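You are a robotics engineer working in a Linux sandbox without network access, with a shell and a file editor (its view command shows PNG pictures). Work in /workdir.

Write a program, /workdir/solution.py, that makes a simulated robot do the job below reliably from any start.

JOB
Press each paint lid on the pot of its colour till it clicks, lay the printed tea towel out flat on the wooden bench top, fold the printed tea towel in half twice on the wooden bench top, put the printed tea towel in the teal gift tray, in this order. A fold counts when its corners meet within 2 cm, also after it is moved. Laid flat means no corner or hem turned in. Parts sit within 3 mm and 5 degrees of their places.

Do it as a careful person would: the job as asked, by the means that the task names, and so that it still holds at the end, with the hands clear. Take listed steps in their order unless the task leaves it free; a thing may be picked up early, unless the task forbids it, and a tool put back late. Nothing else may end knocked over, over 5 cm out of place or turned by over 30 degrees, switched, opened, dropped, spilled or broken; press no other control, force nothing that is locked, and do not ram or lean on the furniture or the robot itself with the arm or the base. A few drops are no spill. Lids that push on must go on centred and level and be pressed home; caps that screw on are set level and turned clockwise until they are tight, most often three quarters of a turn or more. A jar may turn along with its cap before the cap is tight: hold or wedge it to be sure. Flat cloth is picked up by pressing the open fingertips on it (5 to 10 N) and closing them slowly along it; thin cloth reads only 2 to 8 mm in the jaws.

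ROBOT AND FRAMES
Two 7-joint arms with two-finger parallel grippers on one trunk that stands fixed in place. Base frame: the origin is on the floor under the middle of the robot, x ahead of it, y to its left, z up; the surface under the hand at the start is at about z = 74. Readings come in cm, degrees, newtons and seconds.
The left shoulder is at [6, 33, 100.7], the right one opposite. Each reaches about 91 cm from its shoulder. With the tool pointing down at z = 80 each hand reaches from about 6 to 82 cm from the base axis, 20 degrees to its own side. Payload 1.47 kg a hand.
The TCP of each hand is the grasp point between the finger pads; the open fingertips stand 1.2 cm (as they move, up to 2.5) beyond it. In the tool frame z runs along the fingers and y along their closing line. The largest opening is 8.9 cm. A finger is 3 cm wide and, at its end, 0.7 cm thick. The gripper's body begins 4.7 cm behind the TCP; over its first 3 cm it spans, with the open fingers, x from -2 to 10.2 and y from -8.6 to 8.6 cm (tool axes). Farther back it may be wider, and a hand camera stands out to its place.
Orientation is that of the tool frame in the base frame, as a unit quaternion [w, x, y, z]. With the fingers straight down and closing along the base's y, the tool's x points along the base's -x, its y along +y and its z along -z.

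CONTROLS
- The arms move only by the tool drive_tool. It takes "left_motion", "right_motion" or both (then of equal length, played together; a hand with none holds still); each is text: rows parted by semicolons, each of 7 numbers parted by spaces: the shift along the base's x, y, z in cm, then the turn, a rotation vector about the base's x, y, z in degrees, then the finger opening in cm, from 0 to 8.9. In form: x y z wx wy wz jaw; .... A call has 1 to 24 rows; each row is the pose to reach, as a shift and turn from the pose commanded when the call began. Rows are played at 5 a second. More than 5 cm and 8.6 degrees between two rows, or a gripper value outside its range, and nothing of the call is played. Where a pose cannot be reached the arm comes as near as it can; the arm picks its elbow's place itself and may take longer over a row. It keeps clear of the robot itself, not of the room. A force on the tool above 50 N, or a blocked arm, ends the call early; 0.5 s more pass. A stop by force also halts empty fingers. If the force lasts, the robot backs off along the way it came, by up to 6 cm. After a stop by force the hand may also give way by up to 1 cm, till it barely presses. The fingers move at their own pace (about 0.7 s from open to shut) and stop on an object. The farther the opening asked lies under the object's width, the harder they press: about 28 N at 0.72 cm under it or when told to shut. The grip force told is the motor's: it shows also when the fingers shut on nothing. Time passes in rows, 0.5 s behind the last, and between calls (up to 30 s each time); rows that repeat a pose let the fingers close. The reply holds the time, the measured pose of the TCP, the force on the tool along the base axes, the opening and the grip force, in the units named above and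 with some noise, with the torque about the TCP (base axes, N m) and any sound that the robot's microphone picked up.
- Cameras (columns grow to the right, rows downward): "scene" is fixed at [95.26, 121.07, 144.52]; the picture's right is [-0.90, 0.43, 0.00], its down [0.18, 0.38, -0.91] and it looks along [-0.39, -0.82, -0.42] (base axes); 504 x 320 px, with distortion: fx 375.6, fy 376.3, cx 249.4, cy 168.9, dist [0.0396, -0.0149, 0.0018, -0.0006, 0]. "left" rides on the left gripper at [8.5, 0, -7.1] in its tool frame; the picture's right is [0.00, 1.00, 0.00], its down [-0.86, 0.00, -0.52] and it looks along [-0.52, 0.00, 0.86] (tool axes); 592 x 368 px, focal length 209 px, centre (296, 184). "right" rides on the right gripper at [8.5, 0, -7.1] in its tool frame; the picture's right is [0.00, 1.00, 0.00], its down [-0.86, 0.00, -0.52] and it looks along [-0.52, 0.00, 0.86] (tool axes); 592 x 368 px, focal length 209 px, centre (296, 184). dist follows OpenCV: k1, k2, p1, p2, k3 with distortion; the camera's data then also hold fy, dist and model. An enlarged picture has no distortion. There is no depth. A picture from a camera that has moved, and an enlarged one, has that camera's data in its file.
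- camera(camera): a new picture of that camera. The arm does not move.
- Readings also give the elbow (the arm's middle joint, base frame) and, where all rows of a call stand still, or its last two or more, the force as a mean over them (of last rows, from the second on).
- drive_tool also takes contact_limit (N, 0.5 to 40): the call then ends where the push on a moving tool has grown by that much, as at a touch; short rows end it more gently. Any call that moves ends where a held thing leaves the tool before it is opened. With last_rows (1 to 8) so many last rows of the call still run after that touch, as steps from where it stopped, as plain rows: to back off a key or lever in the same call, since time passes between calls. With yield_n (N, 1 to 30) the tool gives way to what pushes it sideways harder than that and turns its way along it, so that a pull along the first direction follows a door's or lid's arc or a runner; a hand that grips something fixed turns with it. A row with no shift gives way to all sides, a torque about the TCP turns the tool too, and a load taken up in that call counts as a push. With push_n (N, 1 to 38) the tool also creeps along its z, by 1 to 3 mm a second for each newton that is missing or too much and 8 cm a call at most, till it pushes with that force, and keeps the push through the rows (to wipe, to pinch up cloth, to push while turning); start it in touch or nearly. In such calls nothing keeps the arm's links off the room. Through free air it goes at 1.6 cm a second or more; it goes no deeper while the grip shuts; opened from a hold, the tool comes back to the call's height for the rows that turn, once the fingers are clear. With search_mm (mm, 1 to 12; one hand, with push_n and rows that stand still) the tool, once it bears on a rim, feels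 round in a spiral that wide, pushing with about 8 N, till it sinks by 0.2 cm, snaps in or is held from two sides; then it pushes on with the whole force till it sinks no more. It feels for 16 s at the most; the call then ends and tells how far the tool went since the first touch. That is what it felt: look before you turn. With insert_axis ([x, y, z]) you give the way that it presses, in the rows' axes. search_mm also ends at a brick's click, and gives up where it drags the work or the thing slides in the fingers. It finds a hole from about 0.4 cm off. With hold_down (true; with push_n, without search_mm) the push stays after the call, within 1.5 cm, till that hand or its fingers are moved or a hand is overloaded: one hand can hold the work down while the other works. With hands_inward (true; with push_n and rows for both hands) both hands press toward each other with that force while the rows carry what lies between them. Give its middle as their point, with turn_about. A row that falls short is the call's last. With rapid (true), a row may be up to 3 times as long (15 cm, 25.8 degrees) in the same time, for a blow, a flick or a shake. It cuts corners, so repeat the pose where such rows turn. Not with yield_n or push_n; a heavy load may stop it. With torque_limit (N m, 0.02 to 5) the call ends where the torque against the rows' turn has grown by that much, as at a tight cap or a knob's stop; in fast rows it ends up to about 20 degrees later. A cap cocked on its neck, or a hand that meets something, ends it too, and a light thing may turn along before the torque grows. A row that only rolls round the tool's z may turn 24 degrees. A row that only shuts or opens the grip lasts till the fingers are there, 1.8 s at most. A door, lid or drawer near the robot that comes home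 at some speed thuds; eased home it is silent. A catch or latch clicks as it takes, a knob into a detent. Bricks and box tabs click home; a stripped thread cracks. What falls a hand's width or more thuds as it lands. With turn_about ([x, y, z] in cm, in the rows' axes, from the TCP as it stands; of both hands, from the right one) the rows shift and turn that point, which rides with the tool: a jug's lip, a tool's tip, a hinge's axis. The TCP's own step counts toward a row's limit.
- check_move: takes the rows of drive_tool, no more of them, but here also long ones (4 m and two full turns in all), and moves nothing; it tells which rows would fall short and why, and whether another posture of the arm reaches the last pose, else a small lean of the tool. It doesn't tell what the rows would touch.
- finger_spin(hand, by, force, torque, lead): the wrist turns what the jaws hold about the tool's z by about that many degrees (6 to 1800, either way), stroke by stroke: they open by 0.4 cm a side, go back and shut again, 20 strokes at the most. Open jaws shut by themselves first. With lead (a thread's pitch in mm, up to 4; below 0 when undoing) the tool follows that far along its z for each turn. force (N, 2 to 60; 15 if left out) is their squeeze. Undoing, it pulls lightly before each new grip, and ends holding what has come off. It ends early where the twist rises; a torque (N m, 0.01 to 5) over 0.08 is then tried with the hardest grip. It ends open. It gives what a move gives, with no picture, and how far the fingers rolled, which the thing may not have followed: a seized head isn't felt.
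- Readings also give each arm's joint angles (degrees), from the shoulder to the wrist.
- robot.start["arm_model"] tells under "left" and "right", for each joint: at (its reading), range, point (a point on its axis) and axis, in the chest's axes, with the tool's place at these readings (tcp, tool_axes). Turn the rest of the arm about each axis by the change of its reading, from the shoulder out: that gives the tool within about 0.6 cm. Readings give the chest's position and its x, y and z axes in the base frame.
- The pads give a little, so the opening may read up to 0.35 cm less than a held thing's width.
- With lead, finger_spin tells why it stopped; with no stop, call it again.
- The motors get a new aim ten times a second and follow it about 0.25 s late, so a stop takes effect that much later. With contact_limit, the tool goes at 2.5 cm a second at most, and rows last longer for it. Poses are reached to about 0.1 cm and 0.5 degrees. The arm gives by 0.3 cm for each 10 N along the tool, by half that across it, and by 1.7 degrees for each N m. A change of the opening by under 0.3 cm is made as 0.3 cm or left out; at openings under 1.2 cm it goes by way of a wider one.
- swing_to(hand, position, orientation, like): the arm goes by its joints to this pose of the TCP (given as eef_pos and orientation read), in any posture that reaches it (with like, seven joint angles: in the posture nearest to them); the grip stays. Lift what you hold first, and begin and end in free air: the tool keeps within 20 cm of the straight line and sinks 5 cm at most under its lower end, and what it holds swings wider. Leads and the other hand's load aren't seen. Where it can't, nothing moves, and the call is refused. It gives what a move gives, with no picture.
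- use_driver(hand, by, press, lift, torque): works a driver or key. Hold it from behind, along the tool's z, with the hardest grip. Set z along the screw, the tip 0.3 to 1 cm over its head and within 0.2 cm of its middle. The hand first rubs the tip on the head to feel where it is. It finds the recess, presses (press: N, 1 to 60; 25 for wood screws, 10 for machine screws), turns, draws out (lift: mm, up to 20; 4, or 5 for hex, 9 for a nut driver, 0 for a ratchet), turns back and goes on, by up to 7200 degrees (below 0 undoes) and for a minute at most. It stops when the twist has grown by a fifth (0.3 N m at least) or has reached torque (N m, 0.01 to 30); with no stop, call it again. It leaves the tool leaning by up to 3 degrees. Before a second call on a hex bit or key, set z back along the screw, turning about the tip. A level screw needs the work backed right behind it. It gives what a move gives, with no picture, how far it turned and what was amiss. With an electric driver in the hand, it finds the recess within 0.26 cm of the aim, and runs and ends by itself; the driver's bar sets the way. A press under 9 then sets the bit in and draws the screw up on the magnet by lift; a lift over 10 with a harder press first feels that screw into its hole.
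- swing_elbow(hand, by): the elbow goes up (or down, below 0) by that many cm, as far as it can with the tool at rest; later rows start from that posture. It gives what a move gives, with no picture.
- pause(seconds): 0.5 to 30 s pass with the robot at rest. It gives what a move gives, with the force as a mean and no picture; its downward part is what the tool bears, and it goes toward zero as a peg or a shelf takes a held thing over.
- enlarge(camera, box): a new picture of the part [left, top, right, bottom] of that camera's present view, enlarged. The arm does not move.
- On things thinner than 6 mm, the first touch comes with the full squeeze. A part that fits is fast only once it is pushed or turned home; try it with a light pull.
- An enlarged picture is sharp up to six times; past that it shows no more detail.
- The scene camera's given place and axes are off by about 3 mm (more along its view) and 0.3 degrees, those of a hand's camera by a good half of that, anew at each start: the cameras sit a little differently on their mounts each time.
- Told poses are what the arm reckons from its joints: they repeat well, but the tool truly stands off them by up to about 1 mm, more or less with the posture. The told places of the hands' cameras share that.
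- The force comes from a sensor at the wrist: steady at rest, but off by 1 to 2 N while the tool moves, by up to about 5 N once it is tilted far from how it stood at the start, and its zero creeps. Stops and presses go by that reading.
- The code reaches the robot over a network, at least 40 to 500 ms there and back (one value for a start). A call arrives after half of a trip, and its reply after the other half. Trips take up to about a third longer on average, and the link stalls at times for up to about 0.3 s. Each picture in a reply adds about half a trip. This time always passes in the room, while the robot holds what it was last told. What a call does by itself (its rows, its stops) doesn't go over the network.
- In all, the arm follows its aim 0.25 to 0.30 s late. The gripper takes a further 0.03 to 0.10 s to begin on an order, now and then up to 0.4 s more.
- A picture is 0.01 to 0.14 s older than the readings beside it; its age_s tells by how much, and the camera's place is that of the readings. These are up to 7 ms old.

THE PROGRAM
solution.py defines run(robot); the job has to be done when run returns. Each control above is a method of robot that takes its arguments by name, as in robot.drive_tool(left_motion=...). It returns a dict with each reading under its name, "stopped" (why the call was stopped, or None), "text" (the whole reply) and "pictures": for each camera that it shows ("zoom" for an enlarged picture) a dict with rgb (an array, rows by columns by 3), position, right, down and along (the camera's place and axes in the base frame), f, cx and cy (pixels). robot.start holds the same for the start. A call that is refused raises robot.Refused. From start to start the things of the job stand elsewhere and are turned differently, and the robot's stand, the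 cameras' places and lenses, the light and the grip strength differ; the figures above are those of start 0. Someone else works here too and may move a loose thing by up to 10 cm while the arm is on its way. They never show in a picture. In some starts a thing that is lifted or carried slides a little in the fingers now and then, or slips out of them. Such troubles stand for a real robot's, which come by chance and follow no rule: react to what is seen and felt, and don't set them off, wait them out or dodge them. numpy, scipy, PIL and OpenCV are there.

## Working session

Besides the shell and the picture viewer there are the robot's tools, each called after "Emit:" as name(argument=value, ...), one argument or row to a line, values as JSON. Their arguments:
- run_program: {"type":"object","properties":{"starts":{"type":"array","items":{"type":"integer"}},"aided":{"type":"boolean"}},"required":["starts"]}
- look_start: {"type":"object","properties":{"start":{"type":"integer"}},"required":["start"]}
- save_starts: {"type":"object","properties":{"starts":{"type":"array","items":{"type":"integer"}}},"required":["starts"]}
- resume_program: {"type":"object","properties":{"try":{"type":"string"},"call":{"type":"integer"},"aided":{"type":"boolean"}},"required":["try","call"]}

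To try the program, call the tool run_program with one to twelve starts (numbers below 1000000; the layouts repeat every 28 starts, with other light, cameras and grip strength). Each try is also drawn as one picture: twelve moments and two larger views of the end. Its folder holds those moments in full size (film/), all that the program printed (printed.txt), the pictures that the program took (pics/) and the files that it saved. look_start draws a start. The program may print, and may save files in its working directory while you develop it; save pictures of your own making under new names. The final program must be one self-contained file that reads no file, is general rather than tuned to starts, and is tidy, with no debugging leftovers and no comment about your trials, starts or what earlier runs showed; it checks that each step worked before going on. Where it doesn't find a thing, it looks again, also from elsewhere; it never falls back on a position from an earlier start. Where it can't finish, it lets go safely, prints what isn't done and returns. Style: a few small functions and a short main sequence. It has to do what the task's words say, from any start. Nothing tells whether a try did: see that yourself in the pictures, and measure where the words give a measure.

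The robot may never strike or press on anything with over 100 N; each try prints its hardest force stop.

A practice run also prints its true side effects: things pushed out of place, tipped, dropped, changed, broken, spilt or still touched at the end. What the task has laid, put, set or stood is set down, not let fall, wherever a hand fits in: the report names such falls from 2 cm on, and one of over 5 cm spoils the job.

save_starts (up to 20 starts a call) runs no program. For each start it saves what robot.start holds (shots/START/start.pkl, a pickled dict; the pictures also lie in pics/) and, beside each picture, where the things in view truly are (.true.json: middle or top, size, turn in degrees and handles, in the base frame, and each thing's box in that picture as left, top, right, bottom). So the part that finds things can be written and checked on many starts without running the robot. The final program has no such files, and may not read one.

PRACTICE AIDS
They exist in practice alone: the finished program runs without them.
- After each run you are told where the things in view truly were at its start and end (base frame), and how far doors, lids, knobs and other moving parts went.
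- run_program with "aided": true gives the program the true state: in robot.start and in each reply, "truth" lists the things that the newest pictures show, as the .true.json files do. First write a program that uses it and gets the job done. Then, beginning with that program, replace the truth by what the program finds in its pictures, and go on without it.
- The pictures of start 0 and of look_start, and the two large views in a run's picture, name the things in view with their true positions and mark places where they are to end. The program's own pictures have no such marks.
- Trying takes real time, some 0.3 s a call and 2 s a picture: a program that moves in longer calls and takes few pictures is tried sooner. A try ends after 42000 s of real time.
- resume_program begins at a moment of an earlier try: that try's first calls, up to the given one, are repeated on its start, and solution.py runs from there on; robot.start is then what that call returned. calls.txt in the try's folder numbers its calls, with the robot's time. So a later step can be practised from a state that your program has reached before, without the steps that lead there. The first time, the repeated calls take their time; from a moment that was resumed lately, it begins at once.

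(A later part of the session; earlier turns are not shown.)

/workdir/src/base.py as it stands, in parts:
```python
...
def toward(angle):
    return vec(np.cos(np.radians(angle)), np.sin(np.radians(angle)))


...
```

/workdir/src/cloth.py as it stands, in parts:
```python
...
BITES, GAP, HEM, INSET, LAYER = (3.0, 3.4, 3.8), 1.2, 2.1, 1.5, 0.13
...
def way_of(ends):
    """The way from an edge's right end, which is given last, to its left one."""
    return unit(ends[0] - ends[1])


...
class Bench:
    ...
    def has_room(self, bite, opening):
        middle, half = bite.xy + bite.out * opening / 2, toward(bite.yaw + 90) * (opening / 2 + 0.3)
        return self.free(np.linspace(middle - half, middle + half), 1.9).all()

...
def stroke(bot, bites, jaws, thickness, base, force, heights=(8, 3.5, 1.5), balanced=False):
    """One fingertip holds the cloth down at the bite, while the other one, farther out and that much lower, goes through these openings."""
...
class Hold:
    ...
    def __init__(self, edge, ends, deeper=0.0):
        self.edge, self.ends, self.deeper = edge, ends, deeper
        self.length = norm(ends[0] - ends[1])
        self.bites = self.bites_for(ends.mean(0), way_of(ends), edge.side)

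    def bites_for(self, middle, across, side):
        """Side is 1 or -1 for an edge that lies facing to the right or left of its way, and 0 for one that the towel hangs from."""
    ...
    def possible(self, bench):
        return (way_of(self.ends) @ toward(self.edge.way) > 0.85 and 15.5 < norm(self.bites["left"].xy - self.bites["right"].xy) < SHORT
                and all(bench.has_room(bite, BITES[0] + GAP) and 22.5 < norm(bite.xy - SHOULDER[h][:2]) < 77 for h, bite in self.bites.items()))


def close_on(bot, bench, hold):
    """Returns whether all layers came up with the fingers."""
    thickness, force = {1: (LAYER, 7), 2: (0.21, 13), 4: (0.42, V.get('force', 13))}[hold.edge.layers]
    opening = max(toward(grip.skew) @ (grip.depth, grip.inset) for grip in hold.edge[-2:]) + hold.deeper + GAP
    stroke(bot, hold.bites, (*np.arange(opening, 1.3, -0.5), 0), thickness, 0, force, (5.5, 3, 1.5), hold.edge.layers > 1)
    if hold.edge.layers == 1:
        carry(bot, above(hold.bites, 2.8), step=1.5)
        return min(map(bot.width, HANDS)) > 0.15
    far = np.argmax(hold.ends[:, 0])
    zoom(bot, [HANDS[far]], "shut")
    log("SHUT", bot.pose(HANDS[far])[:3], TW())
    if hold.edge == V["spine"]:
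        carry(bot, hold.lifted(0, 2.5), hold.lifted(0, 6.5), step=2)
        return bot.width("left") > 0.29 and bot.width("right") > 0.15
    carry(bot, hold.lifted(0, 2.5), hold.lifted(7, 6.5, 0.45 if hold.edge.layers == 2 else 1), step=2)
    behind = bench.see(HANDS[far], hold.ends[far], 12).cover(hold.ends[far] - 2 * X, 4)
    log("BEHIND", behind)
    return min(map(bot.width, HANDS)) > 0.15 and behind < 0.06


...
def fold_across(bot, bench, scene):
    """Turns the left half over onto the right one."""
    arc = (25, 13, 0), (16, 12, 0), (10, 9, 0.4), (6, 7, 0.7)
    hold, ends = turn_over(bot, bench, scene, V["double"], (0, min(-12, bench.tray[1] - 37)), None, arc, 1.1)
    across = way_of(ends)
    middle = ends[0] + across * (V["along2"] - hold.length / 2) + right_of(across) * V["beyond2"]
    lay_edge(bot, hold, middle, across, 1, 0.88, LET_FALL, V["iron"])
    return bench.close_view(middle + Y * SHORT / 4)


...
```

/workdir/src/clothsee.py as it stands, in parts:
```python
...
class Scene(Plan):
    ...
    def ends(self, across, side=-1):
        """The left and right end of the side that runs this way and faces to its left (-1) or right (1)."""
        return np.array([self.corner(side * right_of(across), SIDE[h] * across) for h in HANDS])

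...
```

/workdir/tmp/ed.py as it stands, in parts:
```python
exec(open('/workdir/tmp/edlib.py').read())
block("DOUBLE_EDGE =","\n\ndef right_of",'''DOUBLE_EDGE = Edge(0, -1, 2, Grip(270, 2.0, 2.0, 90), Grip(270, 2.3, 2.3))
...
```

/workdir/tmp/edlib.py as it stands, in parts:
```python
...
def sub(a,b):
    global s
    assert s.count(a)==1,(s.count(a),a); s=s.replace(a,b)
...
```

```bash
cd /workdir && cat src/base.py src/geom.py src/dev.py src/devcloth.py src/e9.py src/clothsee.py; cat tools/mk.sh
```

```text
import collections
import contextlib
import itertools

import cv2
import numpy as np
from scipy import ndimage as ndi
from scipy.spatial.transform import Rotation as Rot

HANDS = ("left", "right")
OTHER = {"left": "right", "right": "left"}
SIDE = {"left": 1.0, "right": -1.0}
SHOULDER = {"left": np.array([6.0, 33.0, 100.7]), "right": np.array([6.0, -33.0, 100.7])}
OPEN = 8.9
TOP = 74.0
TIP = 2.45
STRAIGHT = 23.0
DOWN = Rot.from_matrix(np.diag([-1.0, 1.0, -1.0]))


def vec(*a):
    return np.array(a, float)


def norm(v):
    return np.linalg.norm(v, axis=-1)


def unit(v):
    return v / max(norm(v), 1e-9)


def heading(v):
    return np.degrees(np.arctan2(v[1], v[0]))


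def toward(angle):
    return vec(np.cos(np.radians(angle)), np.sin(np.radians(angle)))


def nearest_turn(angle, near, period=360):
    return near + (angle - near + period / 2) % period - period / 2


def tip_length(jaw):
    """How far the fingertips stand beyond the TCP at this opening."""
    return np.sqrt(5.5 ** 2 - (jaw / 2 - 0.9) ** 2) - 3.0


def pose(xy, z, yaw=180.0, lean=(0.0, 0.0)):
    """Fingertip place, turn about the tool and the lean of the fingers (degrees toward base x and y)."""
    return vec(xy[0], xy[1], z, yaw, lean[0], lean[1])


def rotation(p):
    return Rot.from_rotvec([p[5], -p[4], 0], degrees=True) * Rot.from_euler("z", p[3], degrees=True) * DOWN


def pointing(p):
    tilt = np.radians(norm(p[4:]))
    return vec(*(unit(p[4:]) * np.sin(tilt)), -np.cos(tilt))


def advance(p, distance):
    return p + vec(*(distance * pointing(p)), 0, 0, 0)


def tcp(p):
    return advance(p, -TIP)[:3]


def stretch(hand, p):
    """Distance from shoulder to wrist; the straight arm spans 64.9 cm."""
    z = pointing(p)
    v = p[:3] - (24.7 + TIP) * z - SHOULDER[hand]
    return np.hypot(v @ z, norm(v - (v @ z) * z) - 7.6)


def reachable(hand, p, limit=62.5):
    """The pose, leaning toward or away from the shoulder as far as it takes to reach it."""
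    p = p.copy()
    out = p[:2] - SHOULDER[hand][:2]
    p[4:] -= unit(out) * max(0, 19 - norm(out) - 0.5 * (p[2] - TOP)) / 0.3
    for _ in range(40):
        if stretch(hand, p) > limit:
            p[4:] += 2 * unit(out)
    return p


def motion(a, b):
    """Shift of the TCP and rotation vector that lead from one pose to another."""
    return vec(*(tcp(b) - tcp(a)), *(rotation(b) * rotation(a).inv()).as_rotvec(degrees=True))


def subdivided(paths, step, turn):
    """The hands' paths in equally many short steps."""
    dense = {h: path[:1] for h, path in paths.items()}
    for legs in zip(*(zip(path, path[1:]) for path in paths.values())):
        n = int(max(max(norm(b[:3] - a[:3]) / step, norm(tcp(b) - tcp(a)) / 4.7, norm(b[3:] - a[3:]) / turn) for a, b in legs)) + 1
        while max(norm(motion(p, p + (b - a) / n)[3:]) for a, b in legs for p in (a, b - (b - a) / n)) > turn + 0.4:
            n += 1
        for h, (a, b) in zip(paths, legs):
            dense[h] += list(np.linspace(a, b, n + 1)[1:])
    return dense


class Setback(Exception):
    """A step did not work; the scene has to be looked at again."""


class Bot:
    def __init__(self, robot):
        self.robot = robot
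        self.state = robot.start
        self.jaw = {h: min(OPEN, robot.start[h + "_width"]) if robot.start[h + "_finger_force"] < 3 else 0.0 for h in HANDS}

    def pose(self, h):
        w, x, y, z = self.state[h + "_orientation"]
        turn = Rot.from_quat([x, y, z, w])
        z = turn.apply([0, 0, 1])
        lean = unit(z[:2]) * np.degrees(np.arccos(np.clip(-z[2], -1, 1)))
        ahead = (Rot.from_rotvec([lean[1], -lean[0], 0], degrees=True).inv() * turn).apply([-1, 0, 0])
        tip = vec(*self.state[h + "_eef_pos"]) + TIP * z
        wound = 180 + SIDE[h] * self.state[h + "_joint angles"][6] + heading(tip - SHOULDER[h])
        return pose(tip, tip[2], nearest_turn(heading(ahead), wound), lean)

    def force(self, h):
        return vec(*self.state[h + "_wrist_force"])

    def wrench(self, h):
        return vec(*self.force(h), *self.state[h + "_ft_torque"])

    def width(self, h):
        return self.state[h + "_width"]

    def heard(self, *sounds):
        return any(s in line for line in self.state["text"].splitlines() if line.startswith("heard") for s in sounds)

    def play(self, rows, **options):
        text = {h + "_motion": "; ".join(" ".join("%.3f" % v for v in r) for r in rs) for h, rs in rows.items()}
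        self.state = self.robot.drive_tool(**text, **options)
        self.jaw.update({h: rs[-1][6] for h, rs in rows.items()})
        return self.state

    def follow(self, paths, jaw=None, step=4.5, turn=8.0, **options):
        """Moves the hands together through their lists of poses, and goes on where an elbow was only late in making way."""
        ahead = subdivided({h: [self.pose(h), *path] for h, path in paths.items()}, step, turn)
        jaws = self.jaw | (jaw if isinstance(jaw, dict) else {} if jaw is None else dict.fromkeys(paths, jaw))
        delays = 0
        while len(next(iter(ahead.values()))) > 1:
            if self.play({h: [[*motion(ps[0], p), jaws[h]] for p in ps[1:25]] for h, ps in ahead.items()}, **options)["stopped"]:
                break
            if not self.misses({h: ps[:25][-1] for h, ps in ahead.items()}):
                ahead = {h: ps[24:] for h, ps in ahead.items()}
            elif "meet the other arm" in self.state["text"] and delays < 3:
                done = np.argmin(sum(norm(np.array(ps[:-1][:24])[:, :3] - self.pose(h)[:3]) for h, ps in ahead.items()))
                ahead = subdivided({h: [self.pose(h), *ps[done + 1:]] for h, ps in ahead.items()}, step, turn)
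                delays += 1
            else:
                break
        return self.state

    def misses(self, poses):
        return any(norm(self.pose(h)[:3] - p[:3]) > 2.5 for h, p in poses.items())

    def go(self, h, *poses, **kw):
        return self.follow({h: poses}, **kw)

    def settle(self, h, goal):
        for _ in range(4):
            if norm(self.pose(h)[:2] - goal[:2]) > 0.04:
                self.go(h, goal)

    def shift(self, h, by, **kw):
        return self.go(h, self.pose(h) + vec(*by, 0, 0, 0), **kw)

    def fingers(self, hands, *jaws, **options):
        return self.play({h: [[0, 0, 0, 0, 0, 0, j] for j in jaws] for h in hands}, **options)

    def relax(self, h):
        """Brings the elbow up; in free air also back, if it has bent through the straight posture or wound round the shoulder."""
        joints = vec(*self.state[h + "_joint angles"])
        like = joints + max(0, STRAIGHT - joints[3]) * vec(0, -1.1, 0, 2, 0, -0.9, 0)
        if abs(joints[2]) > 100:
            like[:3] = joints[0] + joints[2], like[1] * np.cos(np.radians(joints[2])), 0
        with contextlib.suppress(self.robot.Refused):
            if any(like != joints) and self.pose(h)[2] > TOP + 7:
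                log("RELAX", h, joints)
                self.state = self.robot.swing_to(hand=h, position=self.state[h + "_eef_pos"], orientation=self.state[h + "_orientation"], like=like.tolist())
        with contextlib.suppress(self.robot.Refused):
            self.state = self.robot.swing_elbow(hand=h, by=15)

    def look(self, cam, box=None):
        if box is None:
            return self.robot.camera(camera=cam)["pictures"][cam]
        return self.robot.enlarge(camera=cam, box=[int(round(b)) for b in box])["pictures"]["zoom"]


def project(pic, points):
    d = np.asarray(points, float) - pic["position"]
    depth = np.maximum(d @ pic["along"], 1e-3)
    return np.stack([pic["cx"] + pic["f"] * (d @ pic["right"]) / depth,
                     pic["cy"] + pic["f"] * (d @ pic["down"]) / depth], -1) - 0.5


def locate(pic, pixels, z):
    """Where the rays of these pixels meet the level plane at height z."""
    px = np.asarray(pixels, float) + 0.5
    ray = (pic["along"] + (px[..., :1] - pic["cx"]) / pic["f"] * pic["right"]
           + (px[..., 1:] - pic["cy"]) / pic["f"] * pic["down"])
    return pic["position"] + ray * (z - pic["position"][2]) / np.minimum(ray[..., 2:], -1e-3)


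def sample(image, pixels):
    px = np.float32(pixels)
    return cv2.remap(image, px[..., 0], px[..., 1], cv2.INTER_LINEAR)


def lab(rgb):
    return cv2.cvtColor(np.float32(rgb) / 255, cv2.COLOR_RGB2Lab)


class Plan:
    """A picture redrawn as seen from above on the level z; rows run along x, columns along y."""

    def __init__(self, pic, z, low, high, cell):
        self.low, self.cell = np.asarray(low, float), cell
        x, y = np.meshgrid(*(np.arange(a, b, cell) for a, b in zip(low, high)), indexing="ij")
        self.xy = np.dstack([x, y])
        px = project(pic, np.dstack([x, y, np.full(x.shape, z)]))
        self.rgb = sample(np.float32(pic["rgb"]), px)
        self.seen = sample(np.ones(pic["rgb"].shape[:2], np.float32), px) > 0.99

    def around(self, image, radius):
        """The image's values at this distance from each cell, in 16 directions."""
        shifts = [toward(a) * radius / self.cell for a in np.arange(16) * 22.5]
        return np.array([cv2.warpAffine(image, np.float32([[1, 0, -v], [0, 1, -u]]), image.shape[1::-1]) for u, v in shifts])

    def peaks(self, score, least, apart):
        """Cells where the score peaks, the best one last."""
        top = (score == ndi.maximum_filter(score, int(2 * apart / self.cell))) & (score > least)
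        return sorted(zip(*np.nonzero(top)), key=lambda i: score[i])


def maximise(score, guess, spread, rounds=12, count=300):
    """Cross-entropy search; score rates a whole array of candidates at once."""
    random = np.random.default_rng(0)
    best, cover = np.asarray(guess, float), np.diag(np.square(spread, dtype=float))
    for _ in range(rounds):
        tries = np.vstack([best, random.multivariate_normal(best, cover, count)])
        elite = tries[np.argsort(-score(tries))[:count // 8]]
        cover = 0.3 * cover + 0.7 * np.cov(elite.T)
        best = elite[0]
    return best


import os as _os, time as _time, json as _json, traceback as _tb
try:
    START = int(_os.getcwd().split("start")[-1].split("_")[0])
except ValueError:
    START = -1
TRUTH = {}
CAP = [4800]


def log(*a):
    a = [np.round(x, 2).tolist() if isinstance(x, (np.ndarray, float, np.floating)) else x for x in a]
    if START < 0:
        print(*a)
        return
    with open("log.txt", "a") as f:
        print(*a, file=f)


class Spy:
    """Logs every call."""
    def __init__(self, robot):
        self._r = robot
        self.start = robot.start
        self.n = 0
        self.k = 0
        self.t0 = _time.time()
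        TRUTH.update({t["name"]: t for t in robot.start.get("truth", [])})
        self.Refused = robot.Refused

    def __getattr__(self, name):
        f = getattr(self._r, name)

        def call(**kw):
            if _time.time() - self.t0 > CAP[0]:
                raise TimeoutError("cap")
            try:
                rep = f(**kw)
            except Exception as e:
                log("EXC", name, kw, repr(e))
                raise
            self.n += 1
            TRUTH.update({t["name"]: t for t in rep.get("truth", [])})
            head = "#%d [%.0f]" % (self.n, _time.time() - self.t0)
            if name in ("camera", "enlarge"):
                tw = {t["name"]: t for t in rep.get("truth", [])}.get("printed tea towel", {})
                log(head, "PIC", self.k, *kw.values(), tw.get("own_corners", ""), tw.get("lies_open", ""), tw.get("top_z", ""))
                if "truth" in rep:
                    _json.dump(rep["truth"], open("truth%03d.json" % self.k, "w"))
                self.k += 1
            elif "time_s" in rep:
                b = Bot.__new__(Bot); b.state = rep
                hs = [h for h in HANDS if h + "_motion" in kw or kw.get("hand") == h]
                known = ("eef_pos", "orientation", "wrist_force", "ft_torque", "width", "finger_force", "joint angles", "elbow", "mean force", "joints allow")
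                extra = [l for l in rep["text"].split("\n") if not l.startswith(("chest", "time_s", "stopped")) and not any(k in l.split(":")[0] for k in known)]
                log(head, "t=%.1f" % rep["time_s"], "" if name == "drive_tool" else name,
                    *["%s n=%d %s F%s w%.2f j7=%d |" % (h[0], kw.get(h + "_motion", "").count(";") + 1, np.round(b.pose(h), 2).tolist(), b.force(h).tolist(), b.width(h), rep[h + "_joint angles"][6]) for h in hs],
                    {k: v for k, v in kw.items() if "motion" not in k} or "", (rep["stopped"] or "")[:160], extra or "")
            return rep
        return call


V = {"beyond1": (-0.3, 0.5), "beyond2": 0.1, "along2": 0.4}


def TW():
    t = TRUTH.get("printed tea towel", {})
    if "own_corners" not in t:
        return ""
    c = np.array(t["own_corners"])
    return "TW " + " ".join("(%.1f %.1f %.1f)" % (p[0], p[1], p[2] - 74) for p in c) + " xy %.1f xyz %.1f open %s top %.1f" % (
        norm((c[:, None] - c)[..., :2]).max(), norm(c[:, None] - c).max(), t.get("lies_open"), t["top_z"] - 74)


def DIST(p):
    return norm(np.array(TRUTH.get("printed tea towel", {}).get("own_corners", [[0, 0, 0]])) - p[:3]).round(1)


def zoom(bot, hands, tag):
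    for h in hands:
        bot.look(h, (166, 130, 426, 292))
    log("Z_" + tag, *[bot.width(h) for h in hands])


def GOOD_ENOUGH(turn):
    return turn >= 3 and TRUTH.get("printed tea towel", {}).get("lies_open", 0) >= 0.93


def LATE(bot):
    if _time.time() - getattr(bot.robot, "t0", 1e18) > CAP[0] - 1500:
        raise TimeoutError("late")

STARTS = [365, 368, 371, 377, 384, 388, 389, 391, 393, 396, 399, 405]

def main(robot):
    bot = Bot(Spy(robot))
    k = STARTS.index(START) if START in STARTS else 0
    d = (1.2, 1.8)[k % 2]
    V.update(spine=Edge(0, -1, 4, Grip(270, 3.0, d), Grip(270, 3.0, d)), iron=k % 3 == 0)
    V.update(double=Edge(0, -1, 2, Grip(270, (1.8, 2.2)[k // 2 % 2], 2.0, 90), Grip(270, 2.3, (2.0, 2.5)[k // 4 % 2])))
    log("VARIANT", V)
    bench = Bench(bot)
    log("BENCH", bench.edge, bench.lane, TRUTH["wooden bench top"]["top"][0] - 40)
    try:
        pack_towel(bot, bench)
    except Setback as trouble:
        log("SETBACK", trouble, [f.name for f in _tb.extract_tb(trouble.__traceback__)][2:])
        let_go(bot, bench)


def run(robot):
    try:
        main(robot)
    except Exception:
        log(_tb.format_exc())


LONG, SHORT = 48.0, 35.0
STARS = np.array([(2.67 + 10.67 * i, 3.5 + 7 * j) for i in range(2) for j in range(2)])
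HEARTS = np.array([(8, 7), (8, 14), (18.67, 7)])
TRAY_SIZE, TRAY_HEIGHT = vec(22.5, 30), 3.5
BENCH_AREA = (10, -70), (105, 75)
Corner = collections.namedtuple("Corner", "xy long short flaw")


def largest(mask, weight=None):
    """The connected part of the mask that holds the most weight."""
    parts, count = ndi.label(mask)
    totals = ndi.sum(mask if weight is None else weight, parts, range(1, count + 1))
    return parts == 1 + np.argmax(totals) if count and max(totals) > 0 else mask & False


def flooded(rgb, inside, outside):
    """The inside, grown up to the sharpest edges that part it from the outside."""
    return cv2.watershed(np.uint8(rgb), np.int32(np.where(inside, 2, outside))) == 2


def shades(rgb):
    return np.moveaxis(np.log(cv2.GaussianBlur(np.float32(rgb), (0, 0), 0.8) + 5), -1, 0)


def wood_colour(pic):
    """Warmth (red over blue) and blue of the bench top, which is the warmest large thing in the picture."""
    r, g, b = shades(pic["rgb"])
    brown = (r > 4.3) & (abs(r - b - 0.42) < 0.22) & (abs(r - g - 0.24) < 0.12)
    if not brown.any():
        raise Setback("the bench is not to be seen")
    wood = brown & (r - b > np.percentile((r - b)[brown], 90) - 0.12)
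    return np.median((r - b)[wood]), np.median(b[wood])


class Scene(Plan):
    """Wood, tray and towel as one picture shows them on the level z; plain is the weight of cloth that shows no print."""

    def __init__(self, pic, z=TOP, area=BENCH_AREA, cell=0.2, plain=0.0):
        super().__init__(pic, z, *area, cell)
        r, g, b = shades(self.rgb)
        warmth, blue = wood_colour(pic)
        self.clear = self.seen & (np.maximum(r, b) > 4.3)
        self.wood = self.clear & (r - b > warmth - 0.15) & (r - g < 0.45)
        self.teal = self.seen & (g - r > 0.35) & (b - g < 0.3)
        stars = self.clear & (b - g > 0.2) & (b - r > 0.3) & (g - r < 1.3 * (b - g))
        hearts = self.clear & (r - g > 0.4) & (r - g > 2.8 * (g - b))
        blue = np.median(b[self.wood]) if self.wood.mean() > 0.1 else blue
        paleness = np.where(self.clear & (r - b < warmth - 0.1) & (g - r < 0.2), (warmth - r + b).clip(max=0.4) + b - blue, 0)
        pale, marks = paleness > 0.8, stars | hearts
        sure = ndi.binary_closing(pale | marks, iterations=2)
        cloth = ndi.binary_opening(sure | flooded(self.rgb, sure, paleness < 0.25) & (paleness > 0.45), iterations=2)
        self.printed = pale & ndi.maximum_filter(marks, int(5 / cell))
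        self.cloth = ndi.binary_fill_holes(largest(cloth, self.printed + plain * pale))
        self.stars, self.hearts = self.middles(self.clear & (b - g > 0.12) & (b - r > 0.18)), self.middles(hearts)

    def middles(self, marks):
        _, _, stats, middles = cv2.connectedComponentsWithStats(np.uint8(marks & self.cloth))
        return self.low + self.cell * middles[1:, ::-1][stats[1:, -1] * self.cell ** 2 > 1.3]

    def area(self):
        return self.cloth.sum() * self.cell ** 2

    def points(self):
        if self.area() < 4:
            raise Setback("the towel is not to be seen")
        return self.xy[self.cloth]

    def farthest(self, direction):
        return self.points()[np.argmax(self.points() @ direction)]

    def axis(self, near):
        """The way of the outline's sides that is nearest to this one."""
        return toward(nearest_turn(cv2.minAreaRect(np.float32(self.points()))[2], heading(near), 90))

    def at(self, mask, xy):
        return ndi.map_coordinates(mask, ((np.atleast_2d(xy) - self.low) / self.cell).T, order=0)

    def cover(self, xy, radius):
        return (self.cloth | self.printed)[norm(self.xy - xy) < radius].mean()

    def corner(self, u, v, near=None):
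        """The corner of the outline between the sides that face u and v."""
        points = self.points()
        points = points[norm(points - (self.farthest(u + v) if near is None else near)) < 3.5]
        return u * np.percentile(points @ u, 98) + v * np.percentile(points @ v, 98)

    def ends(self, across, side=-1):
        """The left and right end of the side that runs this way and faces to its left (-1) or right (1)."""
        return np.array([self.corner(side * right_of(across), SIDE[h] * across) for h in HANDS])

    def frames(self):
        """For each star, taken as a corner star, the corner that the print implies and the ways of its long and short edge."""
        for star, heart, turn in itertools.product(self.stars, self.hearts, (1, -1)):
            if 5.2 < norm(heart - star) < 7.4:
                angle = heading(heart - star) - turn * heading(HEARTS[0] - STARS[0])
                axes = np.array([toward(angle), toward(angle + 90 * turn)])
                pairs = [(due, min(seen - star, key=lambda mark: norm(mark - due)))
                         for marks, seen in ((STARS[1:], self.stars), (HEARTS, self.hearts)) for due in (marks - STARS[0]) @ axes]
                angle += np.mean([nearest_turn(heading(mark) - heading(due), 0) for due, mark in pairs if norm(mark - due) < 1.7])
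                axes = np.array([toward(angle), toward(angle + 90 * turn)])
                yield star - STARS[0] @ axes, axes

    def flaw(self, xy, axes):
        """How much the outline differs from a square corner here; the tip weighs most."""
        spots = np.mgrid[-3:5:0.25, -3:5:0.25].reshape(2, -1).T
        depth, places = spots.min(1), xy + spots @ axes
        wrong = np.where(depth > 0, ~self.at(self.cloth, places), self.at(self.cloth | ~self.seen, places))
        return np.sum(wrong * (abs(depth) > 0.6) / (1 + norm(spots) / 2)) / 16

    def corners(self, limit=0.25):
        """The towel's own corners that lie open on the bench."""
        found = []
        for c in sorted((Corner(xy, *axes, self.flaw(xy, axes)) for xy, axes in self.frames()), key=lambda c: c.flaw):
            if c.flaw < limit and all(norm(c.xy - f.xy) > 6 for f in found):
                found.append(c._replace(xy=self.corner(-c.long, -c.short, c.xy)))
        return found

    def tips(self):
        """The four ends of the outline's diagonals, in order round it."""
        return np.array([self.farthest(toward(heading(self.axis((1, 0))) + a)) for a in (45, 135, 225, 315)])

    def lies_flat(self):
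        """Whether the whole print shows, with full sides and a margin beyond each corner star."""
        if len(self.stars) < 25 or self.area() < LONG * SHORT:
            return False
        sides = list(zip(self.tips(), np.roll(self.tips(), -1, 0), (LONG, SHORT, LONG, SHORT)))
        gaps = ndi.distance_transform_edt(~self.cloth) * self.cell
        return all(norm(a - b) > full - 2 and self.at(gaps, np.linspace(a, b)).max() < 1.6 and norm(self.stars - a).min() > 2.8 for a, b, full in sides)
#!/bin/sh
cd /workdir/src && cat base.py geom.py dev.py lidsee.py lids.py clothsee.py devcloth.py cloth.py $1.py > ../solution.py
```

```bash
cd /workdir && cat src/dry.py tmp/t7.py; cat src/lids.py src/lidsee.py
```

```text
TOP = 76.5
W = {}
_log = log
_init = Plan.__init__
Bot.width = lambda self, h: 0.4
Bot.wrench = lambda self, h: vec(0, 0, 11 if self.pose(h)[2] < TOP + 1.2 else 0, 0, 0, 0)
zoom = lambda *a: None


def fake_look(self, cam, box=None):
    if cam == "scene":
        return None
    p = self.pose(cam); R = rotation(p)
    return dict(position=tcp(p) + R.apply([8.5, 0, -7.1]), right=R.apply([0, 1, 0]), down=R.apply([-.856, 0, -.517]), along=R.apply([-.517, 0, .856]), f=209, cx=296, cy=184, rgb=np.zeros((240, 592, 3), np.uint8))


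Bot.look = fake_look


def paint(self, pic, z, low, high, cell):
    _init(self, pic, z, low, high, cell)
    xy = self.xy; rgb = self.rgb
    rgb[:] = 60
    rgb[xy[..., 0] > W["xn"]] = (140, 110, 88)
    rgb[(abs(xy - W["tray"]) < TRAY_SIZE / 2).all(-1)] = (20, 130, 140)
    o, u, v, a, b = W["towel"]
    q = (xy - o) @ np.array([u, v]).T
    m = (q > 0).all(-1) & (q < (a, b)).all(-1)
    rgb[m] = 235
    rgb[m & (norm((q - STARS[0] + (5.33, 3.5)) % (10.67, 7) - (5.33, 3.5)) < 1.2)] = (50, 80, 190)
    rgb[m & (norm((q - HEARTS[0] + (5.33, 3.5)) % (10.67, 7) - (5.33, 3.5)) < 1.2) & (q[..., 1] > 3) & (q[..., 1] < 32)] = (200, 50, 50)
    rgb[~self.seen] = 0


Plan.__init__ = paint


def log(*a):
    _log(*a)
    b = W.get("bench"); k = str(a[0])
    if k.startswith("#") and b:
        _log("    elbows", b.bot.state["left_elbow"], b.bot.state["right_elbow"], b.bot.state["left_joint angles"], b.bot.state["right_joint angles"])
    if k == "PRESS":
        W["n"] += 1
        if W["n"] == 1:
            W["towel"] = vec(b.edge + 24, b.lane + 2), toward(25), toward(115), 33, 14
        if W["n"] == 2:
            W["towel"] = vec(b.edge + 16, b.lane - 5), toward(-20), toward(70), 33, 14
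        if W["n"] == 3:
            s = 1 if START % 2 else -1
            W["towel"] = vec(b.edge + 7, min(b.lane + 10, 0) - 4), toward(-20 - 36 * s), toward(-20 + 54 * s), 30, 20
        if W["n"] == 4:
            W["towel"] = vec(b.edge + 12, b.lane + 1), toward(-54), toward(36), 30, 30
        if W["n"] == 5:
            W["towel"] = vec(max(b.edge + 4, 27), b.lane - 17.5), X, Y, 40, 35
            if START > 0 and START % 2:
                W["towel"] = vec(b.edge + 18, b.lane + 18), -Y, X, 42, 35
        if W["n"] == 6:
            W["towel"] = vec(max(b.edge + 3, 26), b.lane - 17.5), X, Y, 49, 35.4
    if k == "ENDS" and W["n"] >= 6:
        W["m"] = W.get("m", 0) + 1
        x = max(b.edge + 28, 55) - 24.3
        if W["m"] == 1:
            W["towel"] = vec(x, b.lane - 17.5), X, Y, 24.3, 35
        if W["m"] == 2:
            W["towel"] = W["towel"][:4] + (28,)
        if W["m"] == 3:
            W["towel"] = W["towel"][0] + (0, 8), X, Y, 24.3, 10
    if k == "HELD" and W.get("m") == 2:
        W["towel"] = vec(W["towel"][0][0], max(W["towel"][0][1], min(-12, b.tray[1] - 35))), X, Y, 24.3, 17.5


def run(robot):
    try:
        bot = Bot(Spy(robot))
        W.update(xn=TRUTH["wooden bench top"]["top"][0] - 40, tray=vec(*TRUTH["towel tray"]["top"][:2]), n=0)
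        W["towel"] = vec(*TRUTH["printed tea towel"]["centre"][:2]) - (10, 7), X, Y, 20, 14
        W["bench"] = bench = Bench(bot)
        log("BENCH", bench.edge, bench.lane, bench.tray, bench.tray_way)
        bot.go("right", pose((38, -46), 114, 340), pose((58, bench.lane - 36), 85, 180))
        pack_towel(bot, bench)
        log("DONE")
    except Exception:
        log(_tb.format_exc())

wood_colour = lambda pic: (np.log(145 / 93), np.log(93))
Scene.lies_flat = lambda self: self.area() > 1600
# offline rehearsal with IK check of every row
import sys; sys.path.insert(0,'tools')
from fake import *
import ik as K
g={}; exec(open('solution.py').read(),g)
class F2(Fake):
    q={'left':None,'right':None}
    def drive_tool(s,**kw):
        st0=s.st
        for h in ('left','right'):
            if h+'_motion' in kw:
                rs=kw[h+'_motion'].split(';'); m=0
                for i in range(1,len(rs)+1):
                    t=s.t; b=g['Bot'].__new__(g['Bot']); b.state=Fake.drive_tool(s,**{h+'_motion':';'.join(rs[:i])}); s.st=st0; s.t=t
                    m=max(m,g['stretch'](h,b.pose(h)))
                if m>64.35: print('STRETCHWARN',h,round(m,2),b.pose(h).round(1))
        st=Fake.drive_tool(s,**kw); b=g['Bot'].__new__(g['Bot']); b.state=st
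        for h in ('left','right'):
            if h+'_motion' in kw and kw[h+'_motion'].count(';')>1:
                p=b.pose(h); q,e=K.ik(h,p)
                rel=p[3]-g['heading'](p[:3]-g['SHOULDER'][h])
                if e>0.3 or not 10<rel<350: print('IKWARN',h,p.round(1),round(e,1),round(rel))
        return st
g['run'](F2(int(sys.argv[1])))


LID_HAND = "right"
PAINT_VIEWS = [pose((38, -46), 114, 340), pose((60, -46), 110, 180), pose((45, -68), 108, 250), pose((45, -25), 108, 250), pose((50, -55), 100, 100)]
CLOSE_UP = (176, 115, 416, 264)


class PaintSet:
    """Where the pots and the loose lids were last seen."""

    def __init__(self, bot):
        self.bot, self.pots, self.lids, self.shut = bot, {}, {}, set()
        self.views = itertools.cycle(PAINT_VIEWS)

    def survey(self, colours):
        for view in itertools.islice(self.views, len(PAINT_VIEWS)):
            self.bot.shift(LID_HAND, (0, 0, max(0, 88 - self.bot.pose(LID_HAND)[2])))
            self.bot.go(LID_HAND, reachable(LID_HAND, view))
            pic = self.bot.look(LID_HAND)
            open_pots = spot_pots(pic)
            self.pots.update(open_pots)
            for colour, lid in spot_lids(pic).items():
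                raised = locate(pic, project(pic, lid), POT_TOP)
                if all(norm(raised[:2] - pot) > 2.5 for pot in self.pots.values()):
                    self.lids[colour] = lid
                elif colour not in open_pots:
                    self.lids.setdefault(colour, raised)
            if all(c in self.pots and c in self.lids for c in colours):
                return True
        return False

    def yaw(self):
        """The hand's turn that closes the fingers along the rows of pots."""
        xy = np.array(list(self.pots.values()))
        gaps = [heading(a - b) for a, b in itertools.combinations(xy, 2) if norm(a - b) < 6.3]
        return np.median([nearest_turn(g, 180, 90) for g in gaps or [0]])


def upright(xy, z, yaw):
    return reachable(LID_HAND, pose(xy, z, yaw), 64.7)


def holds_lid(bot):
    return 3.7 < bot.width(LID_HAND) < 4.35


def finger_room(pic, lid):
    """The turn at which the fingers come down on the plainest ground."""
    plan = Plan(pic, lid[2] - LID_HEIGHT / 2, lid[:2] - 5, lid[:2] + 5, 0.2)
    offset, colour = plan.xy - lid[:2], lab(plan.rgb)
    ground = np.median(colour[abs(norm(offset) - 3.3) < 0.4], 0)

    def clutter(yaw):
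        under = (abs(offset @ toward(yaw)) < 1.8) & (abs(abs(offset @ toward(yaw + 90)) - 3.5) < 0.65)
        return max(np.percentile(norm(colour[under] - ground), 95), 9) + abs(yaw - 180) / 30
    return min(range(90, 271, 10), key=clutter)


def fetch_lid(bot, colour, near, yaw):
    bot.go(LID_HAND, upright(near, near[2] + 7.5, yaw), jaw=5.4)
    pic = bot.look(LID_HAND, CLOSE_UP)
    lid, quality = fit_lid(pic, colour, vec(*near, 0, 0), (0.7, 0.7, 0.5, 13, 13))
    log("LIDFIT", colour, lid, quality, TRUTH.get(colour + " paint lid"))
    if quality < 0.42:
        raise Setback("the lid is not where it was")
    yaw = finger_room(pic, lid) if norm(lid[3:]) < 9 else nearest_turn(heading(lid[3:]), 180, 180)
    bot.go(LID_HAND, upright(lid, lid[2] + 5, yaw))
    bot.go(LID_HAND, upright(lid, lid[2] - 0.9, yaw), step=0.45, contact_limit=3.5)
    depth = lid[2] - bot.pose(LID_HAND)[2]
    if depth > -0.1:
        bot.shift(LID_HAND, (0, 0, np.clip(depth - 0.35, 0.05, 0.5)))
        bot.fingers([LID_HAND], 0)
    if not holds_lid(bot):
        bot.fingers([LID_HAND], 5.4)
        raise Setback("the fingers did not get the lid")
    bot.go(LID_HAND, upright(lid, max(POT_TOP, lid[2]) + 2.5, yaw), step=3)


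def seating_pose(bot, colour, paints):
    """Sees lid and pot in one picture; returns the pose that has the lid on the pot's neck."""
    for last in (False, True):
        bot.go(LID_HAND, upright(paints.pots[colour], POT_TOP + 7, paints.yaw()))
        if not holds_lid(bot):
            raise Setback("the lid slipped out")
        pic, hand = bot.look(LID_HAND, CLOSE_UP), bot.pose(LID_HAND)
        rim, quality = fit_rim(pic, paints.pots[colour])
        paint = colour_at(Plan(pic, rim[2], rim[:2] - 1.2, rim[:2] + 1.2, 0.1), (12, 12))
        log("RIMFIT", colour, rim, quality, paint)
        if quality > 0.45 and paint in (colour, "black"):
            break
        if last or not paints.survey([colour]):
            raise Setback("the pot is not to be seen")
    paints.pots[colour] = rim[:2]
    lid, quality = fit_lid(pic, colour, vec(*advance(hand, -0.3)[:3], 0, 0), (0.3, 0.3, 0.3, 10, 10))
    log("INHAND", colour, lid - hand[[0, 1, 2, 4, 5]], quality, TRUTH.get(colour + " paint lid"))
    if quality < 0.35 or norm(lid[3:]) > 9:
        raise Setback("the lid sits askew in the fingers")
    goal = hand[:3] + rim[:3] - lid[:3]
    return upright(goal, goal[2] - 0.1, hand[3])


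def set_lid(bot, goal):
    above = goal + vec(0, 0, 1.0, 0, 0, 0)
    bot.go(LID_HAND, goal + vec(0, 0, 2.5, 0, 0, 0), goal + vec(0, 0, 1.3, 0, 0, 0), above, step=2.5)
    bot.settle(LID_HAND, above)
    bot.go(LID_HAND, goal, step=0.1, contact_limit=3)
    log("SET", bot.pose(LID_HAND) - goal)
    if bot.pose(LID_HAND)[2] > goal[2] + 0.35:
        bot.fingers([LID_HAND], 0, 0, push_n=6, search_mm=2.5)
    bot.fingers([LID_HAND], 4.7)
    bot.shift(LID_HAND, (0, 0, 2.5), step=1.3)


def press_lid(bot):
    """Presses with the shut fingertips, harder step by step and without side force, till the lid clicks."""
    bot.fingers([LID_HAND], 0)
    bot.go(LID_HAND, upright(bot.pose(LID_HAND), POT_TOP + 2.2, bot.pose(LID_HAND)[3]))
    zero = bot.force(LID_HAND)
    bot.shift(LID_HAND, (0, 0, -2), step=0.25, contact_limit=4)
    clicked = bot.heard("snap", "click")
    while not clicked and bot.force(LID_HAND)[2] < 40 and bot.pose(LID_HAND)[2] > POT_TOP:
        bot.shift(LID_HAND, (*(bot.force(LID_HAND) - zero)[:2] / 40, -0.3))
        clicked = bot.heard("snap", "click")
    bot.shift(LID_HAND, (0, 0, 4), step=2)
    return clicked


def lay_aside(bot, paints):
    """Sets the held lid down on bare bench, where it lies level."""
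    spot = np.mean(list(paints.pots.values()), 0) + (-3, 17)
    while any(norm(spot - lid[:2]) < 8 for lid in paints.lids.values()):
        spot[1] += 2
    bot.go(LID_HAND, upright(spot, POT_TOP + 5, 180))
    bot.go(LID_HAND, upright(spot, TOP, 180), step=0.45, contact_limit=5)
    bot.fingers([LID_HAND], 4.5, 5.4)


def shut_pot(bot, paints, colour, yaw):
    if not (colour in paints.pots and colour in paints.lids or paints.survey([colour])):
        raise Setback("lid or pot not found")
    fetch_lid(bot, colour, paints.lids[colour], yaw)
    set_lid(bot, seating_pose(bot, colour, paints))
    paints.lids[colour] = vec(*paints.pots[colour], POT_TOP)
    if press_lid(bot):
        paints.shut.add(colour)


def shut_pots(bot):
    """Returns the colours whose pots are still open."""
    paints = PaintSet(bot)
    paints.survey(COLOURS)
    for colour in sorted(COLOURS, key=lambda c: paints.pots.get(c, [99])[0]):
        for yaw in (180, 180, 260, 100, 220, 140):
            try:
                shut_pot(bot, paints, colour, yaw)
            except Setback as trouble:
                log("SETBACK", colour, trouble)
                paints.lids.pop(colour, None)
                if holds_lid(bot):
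                    lay_aside(bot, paints)
            if colour in paints.shut:
                break
    return set(COLOURS) - paints.shut


LID_RADIUS, LID_HEIGHT = 1.97, 1.2
RIM_INNER, RIM_OUTER, POT_TOP = 1.45, 1.71, TOP + 4.2
HUES = {"red": -1, "orange": 22, "yellow": 45, "green": 130, "blue": 224}
COLOURS = (*HUES, "black")
PAINT_AREA = (15, -100), (90, 15)


def hue_and_saturation(rgb):
    hsv = cv2.cvtColor(np.float32(rgb).reshape(-1, 1, 3) / 255, cv2.COLOR_RGB2HSV).reshape(np.shape(rgb))
    return hsv[..., 0], hsv[..., 1]


def colour_at(plan, i):
    """Names a round patch by its least glaring part."""
    rgb = plan.rgb[norm(plan.xy - plan.xy[i]) < 1.1]
    hue, saturation = hue_and_saturation(rgb[rgb.min(1) <= np.percentile(rgb.min(1), 35)].mean(0))
    name = min(HUES, key=lambda n: abs(nearest_turn(hue - HUES[n], 0)))
    return name if saturation > (0.16 if name == "green" else 0.27) else "black"


def spot_pots(pic):
    """Open pots by colour: white rings, darker inside and outside."""
    plan = Plan(pic, POT_TOP, *PAINT_AREA, 0.15)
    white = np.log(cv2.GaussianBlur(plan.rgb.min(2), (0, 0), 0.7) + 20)
    inside, rim, outside = (plan.around(white, r) for r in (1.1, 1.6, 2.3))
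    score = np.sort(np.sqrt(np.clip(rim - inside, 0, 0.5) * np.clip(rim - outside, 0, 0.5)), 0)[:10].mean(0)
    return {colour_at(plan, i): plan.xy[i] for i in plan.peaks(score, 0.23, 2)}


def spot_lids(pic):
    """Lids by colour: plain discs that stand out from wood."""
    plan = Plan(pic, TOP + LID_HEIGHT, *PAINT_AREA, 0.25)
    rgb = cv2.GaussianBlur(plan.rgb, (0, 0), 0.8)
    colour = lab(rgb) * np.float32([0.6, 1, 1])
    inside = plan.around(colour, 1.45)
    contrast = np.sort(norm(inside - plan.around(colour, 3.0)), 0)[1:5].mean(0)
    hue, saturation = hue_and_saturation(rgb)
    on_wood = plan.around(np.float32((hue < 50) & (saturation > 0.15)), 3.5).mean(0) > 0.35
    score = contrast / (norm(inside - colour).mean(0) + 4) * on_wood * ndi.binary_erosion(plan.seen, iterations=8)
    return {colour_at(plan, i): vec(*plan.xy[i], TOP + LID_HEIGHT) for i in plan.peaks(score, 1.8, 2)}


def round_edge(pic, image, discs, radius, near, far, step):
    """Outward steps of the image along each disc's outline, which lies at height near on the camera's side and far on the other.

    A disc is x, y, z and the lean of its axis as in a pose."""
    axes = Rot.from_rotvec(np.c_[discs[:, 4], -discs[:, 3], 0 * discs[:, 3]], degrees=True).as_matrix()
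    out = np.einsum("nij,jk->nki", axes[..., :2], toward(np.arange(0, 360, 7.5)))
    facing = np.einsum("nki,ni->nk", out, pic["position"] - discs[:, :3]) > radius
    middle = discs[:, None, :3] + np.where(facing, near, far)[..., None] * axes[:, None, :, 2]
    px = project(pic, middle + radius * out)
    way = px - project(pic, middle)
    way *= step / norm(way)[..., None]
    return sample(image, px + way) - sample(image, px - way)


def fit_disc(pic, image, rate, guess, spread):
    """Coarse to fine, from several tilts; returns the disc and how well its outline shows."""
    spread, scale = vec(*spread), pic["f"] / norm(guess[:3] - pic["position"])
    pitch = vec(0, 0, 0, *unit(pic["along"][:2])) * spread
    fits = []
    for disc in np.unique([guess - 1.5 * pitch, guess, guess + 1.5 * pitch], axis=0):
        for blur, shift, lean in ((0.2, 1, 0.2), (0.07, 0.35, 0.6), (0.035, 0.15, 0.3)):
            soft, step = cv2.GaussianBlur(image, (0, 0), blur * scale), 1.2 * blur * scale
            disc = maximise(lambda d: rate(soft, d, step) - 0.002 * norm((d - guess) / (spread + 1e-6)) ** 2, disc, spread * [shift, shift, shift, lean, lean], 9, 160)
        fits.append((disc, rate(soft, disc[None], step)[0]))
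    return max(fits, key=lambda fit: fit[1])


def fit_lid(pic, colour, guess, spread):
    def rate(image, discs, step):
        outline, face = (round_edge(pic, image, discs, LID_RADIUS, near, 0.56, step) for near in (-0.6, 0.56))
        return (np.arcsinh(-outline[..., 0] / 0.08) + 0.1 * np.arcsinh(abs(face[..., 1]) / 0.03)).mean(1) / 3
    image = np.dstack([tint(pic["rgb"], colour), np.log(np.float32(pic["rgb"]).mean(2) + 10)])
    return fit_disc(pic, image, rate, guess, spread)


def tint(rgb, colour):
    """How strongly each pixel shows this colour, whatever the shading."""
    rgb = np.float32(rgb) + 10
    if colour == "black":
        return -0.7 * np.log(rgb[..., 0]) - abs(rgb[..., 0] - rgb[..., 2]) / 150
    return rgb @ np.float32(np.cos(np.radians(HUES[colour] - vec(0, 120, 240)))) / rgb.mean(-1)


def fit_rim(pic, xy):
    def rate(image, discs, step):
        inner, outer = (np.tanh(round_edge(pic, image, discs, r, 0, 0, step) / 50).mean(1) for r in (RIM_INNER, RIM_OUTER))
        return 0.25 * inner - 0.75 * outer
    return fit_disc(pic, np.float32(pic["rgb"].min(2)), rate, vec(*xy, POT_TOP, 0, 0), (0.6, 0.6, 0.2, 0, 0))
```

```bash
cd /workdir && cat tmp/edlib.py && python - <<'E'
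exec(open('/workdir/tmp/edlib.py').read())
sub('''        self.bites = self.bites_for(ends.mean(0), way_of(ends), edge.side)
''','''        self.bites = self.bites_for(ends.mean(0), way_of(ends), edge.side)
        self.opening = max(toward(grip.skew) @ (grip.depth, grip.inset) for grip in edge[-2:]) + deeper + GAP
''')
sub("bench.has_room(bite, BITES[0] + GAP) and 22.5","bench.has_room(bite, self.opening) and 22.5")
sub('''    opening = max(toward(grip.skew) @ (grip.depth, grip.inset) for grip in hold.edge[-2:]) + hold.deeper + GAP
    stroke(bot, hold.bites, (*np.arange(opening, 1.3, -0.5), 0)''','''    stroke(bot, hold.bites, (*np.arange(hold.opening, 1.3, -0.5), 0)''')
sub("(0, min(-12, bench.tray[1] - 37))","(0, min(-12, bench.tray[1] - 38))")
open(p,'w').write(s)
E
sed -i 's/min(-12, b.tray\[1\] - 35)/min(-12, b.tray[1] - 38)/' src/dry.py
tools/mk.sh dry; for k in 7 1 4 20; do echo == $k; python tmp/t7.py $k | grep -E "WARN|DONE|Error|Setback|File"; done
```

```text
import re
p='/workdir/src/cloth.py'; s=open(p).read()
def sub(a,b):
    global s
    assert s.count(a)==1,(s.count(a),a); s=s.replace(a,b)
def block(a,b,new):
    global s
    i=s.index(a); j=s.index(b,i) if b else len(s); s=s[:i]+new+s[j:]
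== 7
DONE
== 1
DONE
== 4
DONE
== 20
DONE
```

```bash
cd /workdir && tools/mk.sh e9 && cp -r src src_038 && python -c "exec(open('solution.py').read())" && nproc
```

```text
2
```

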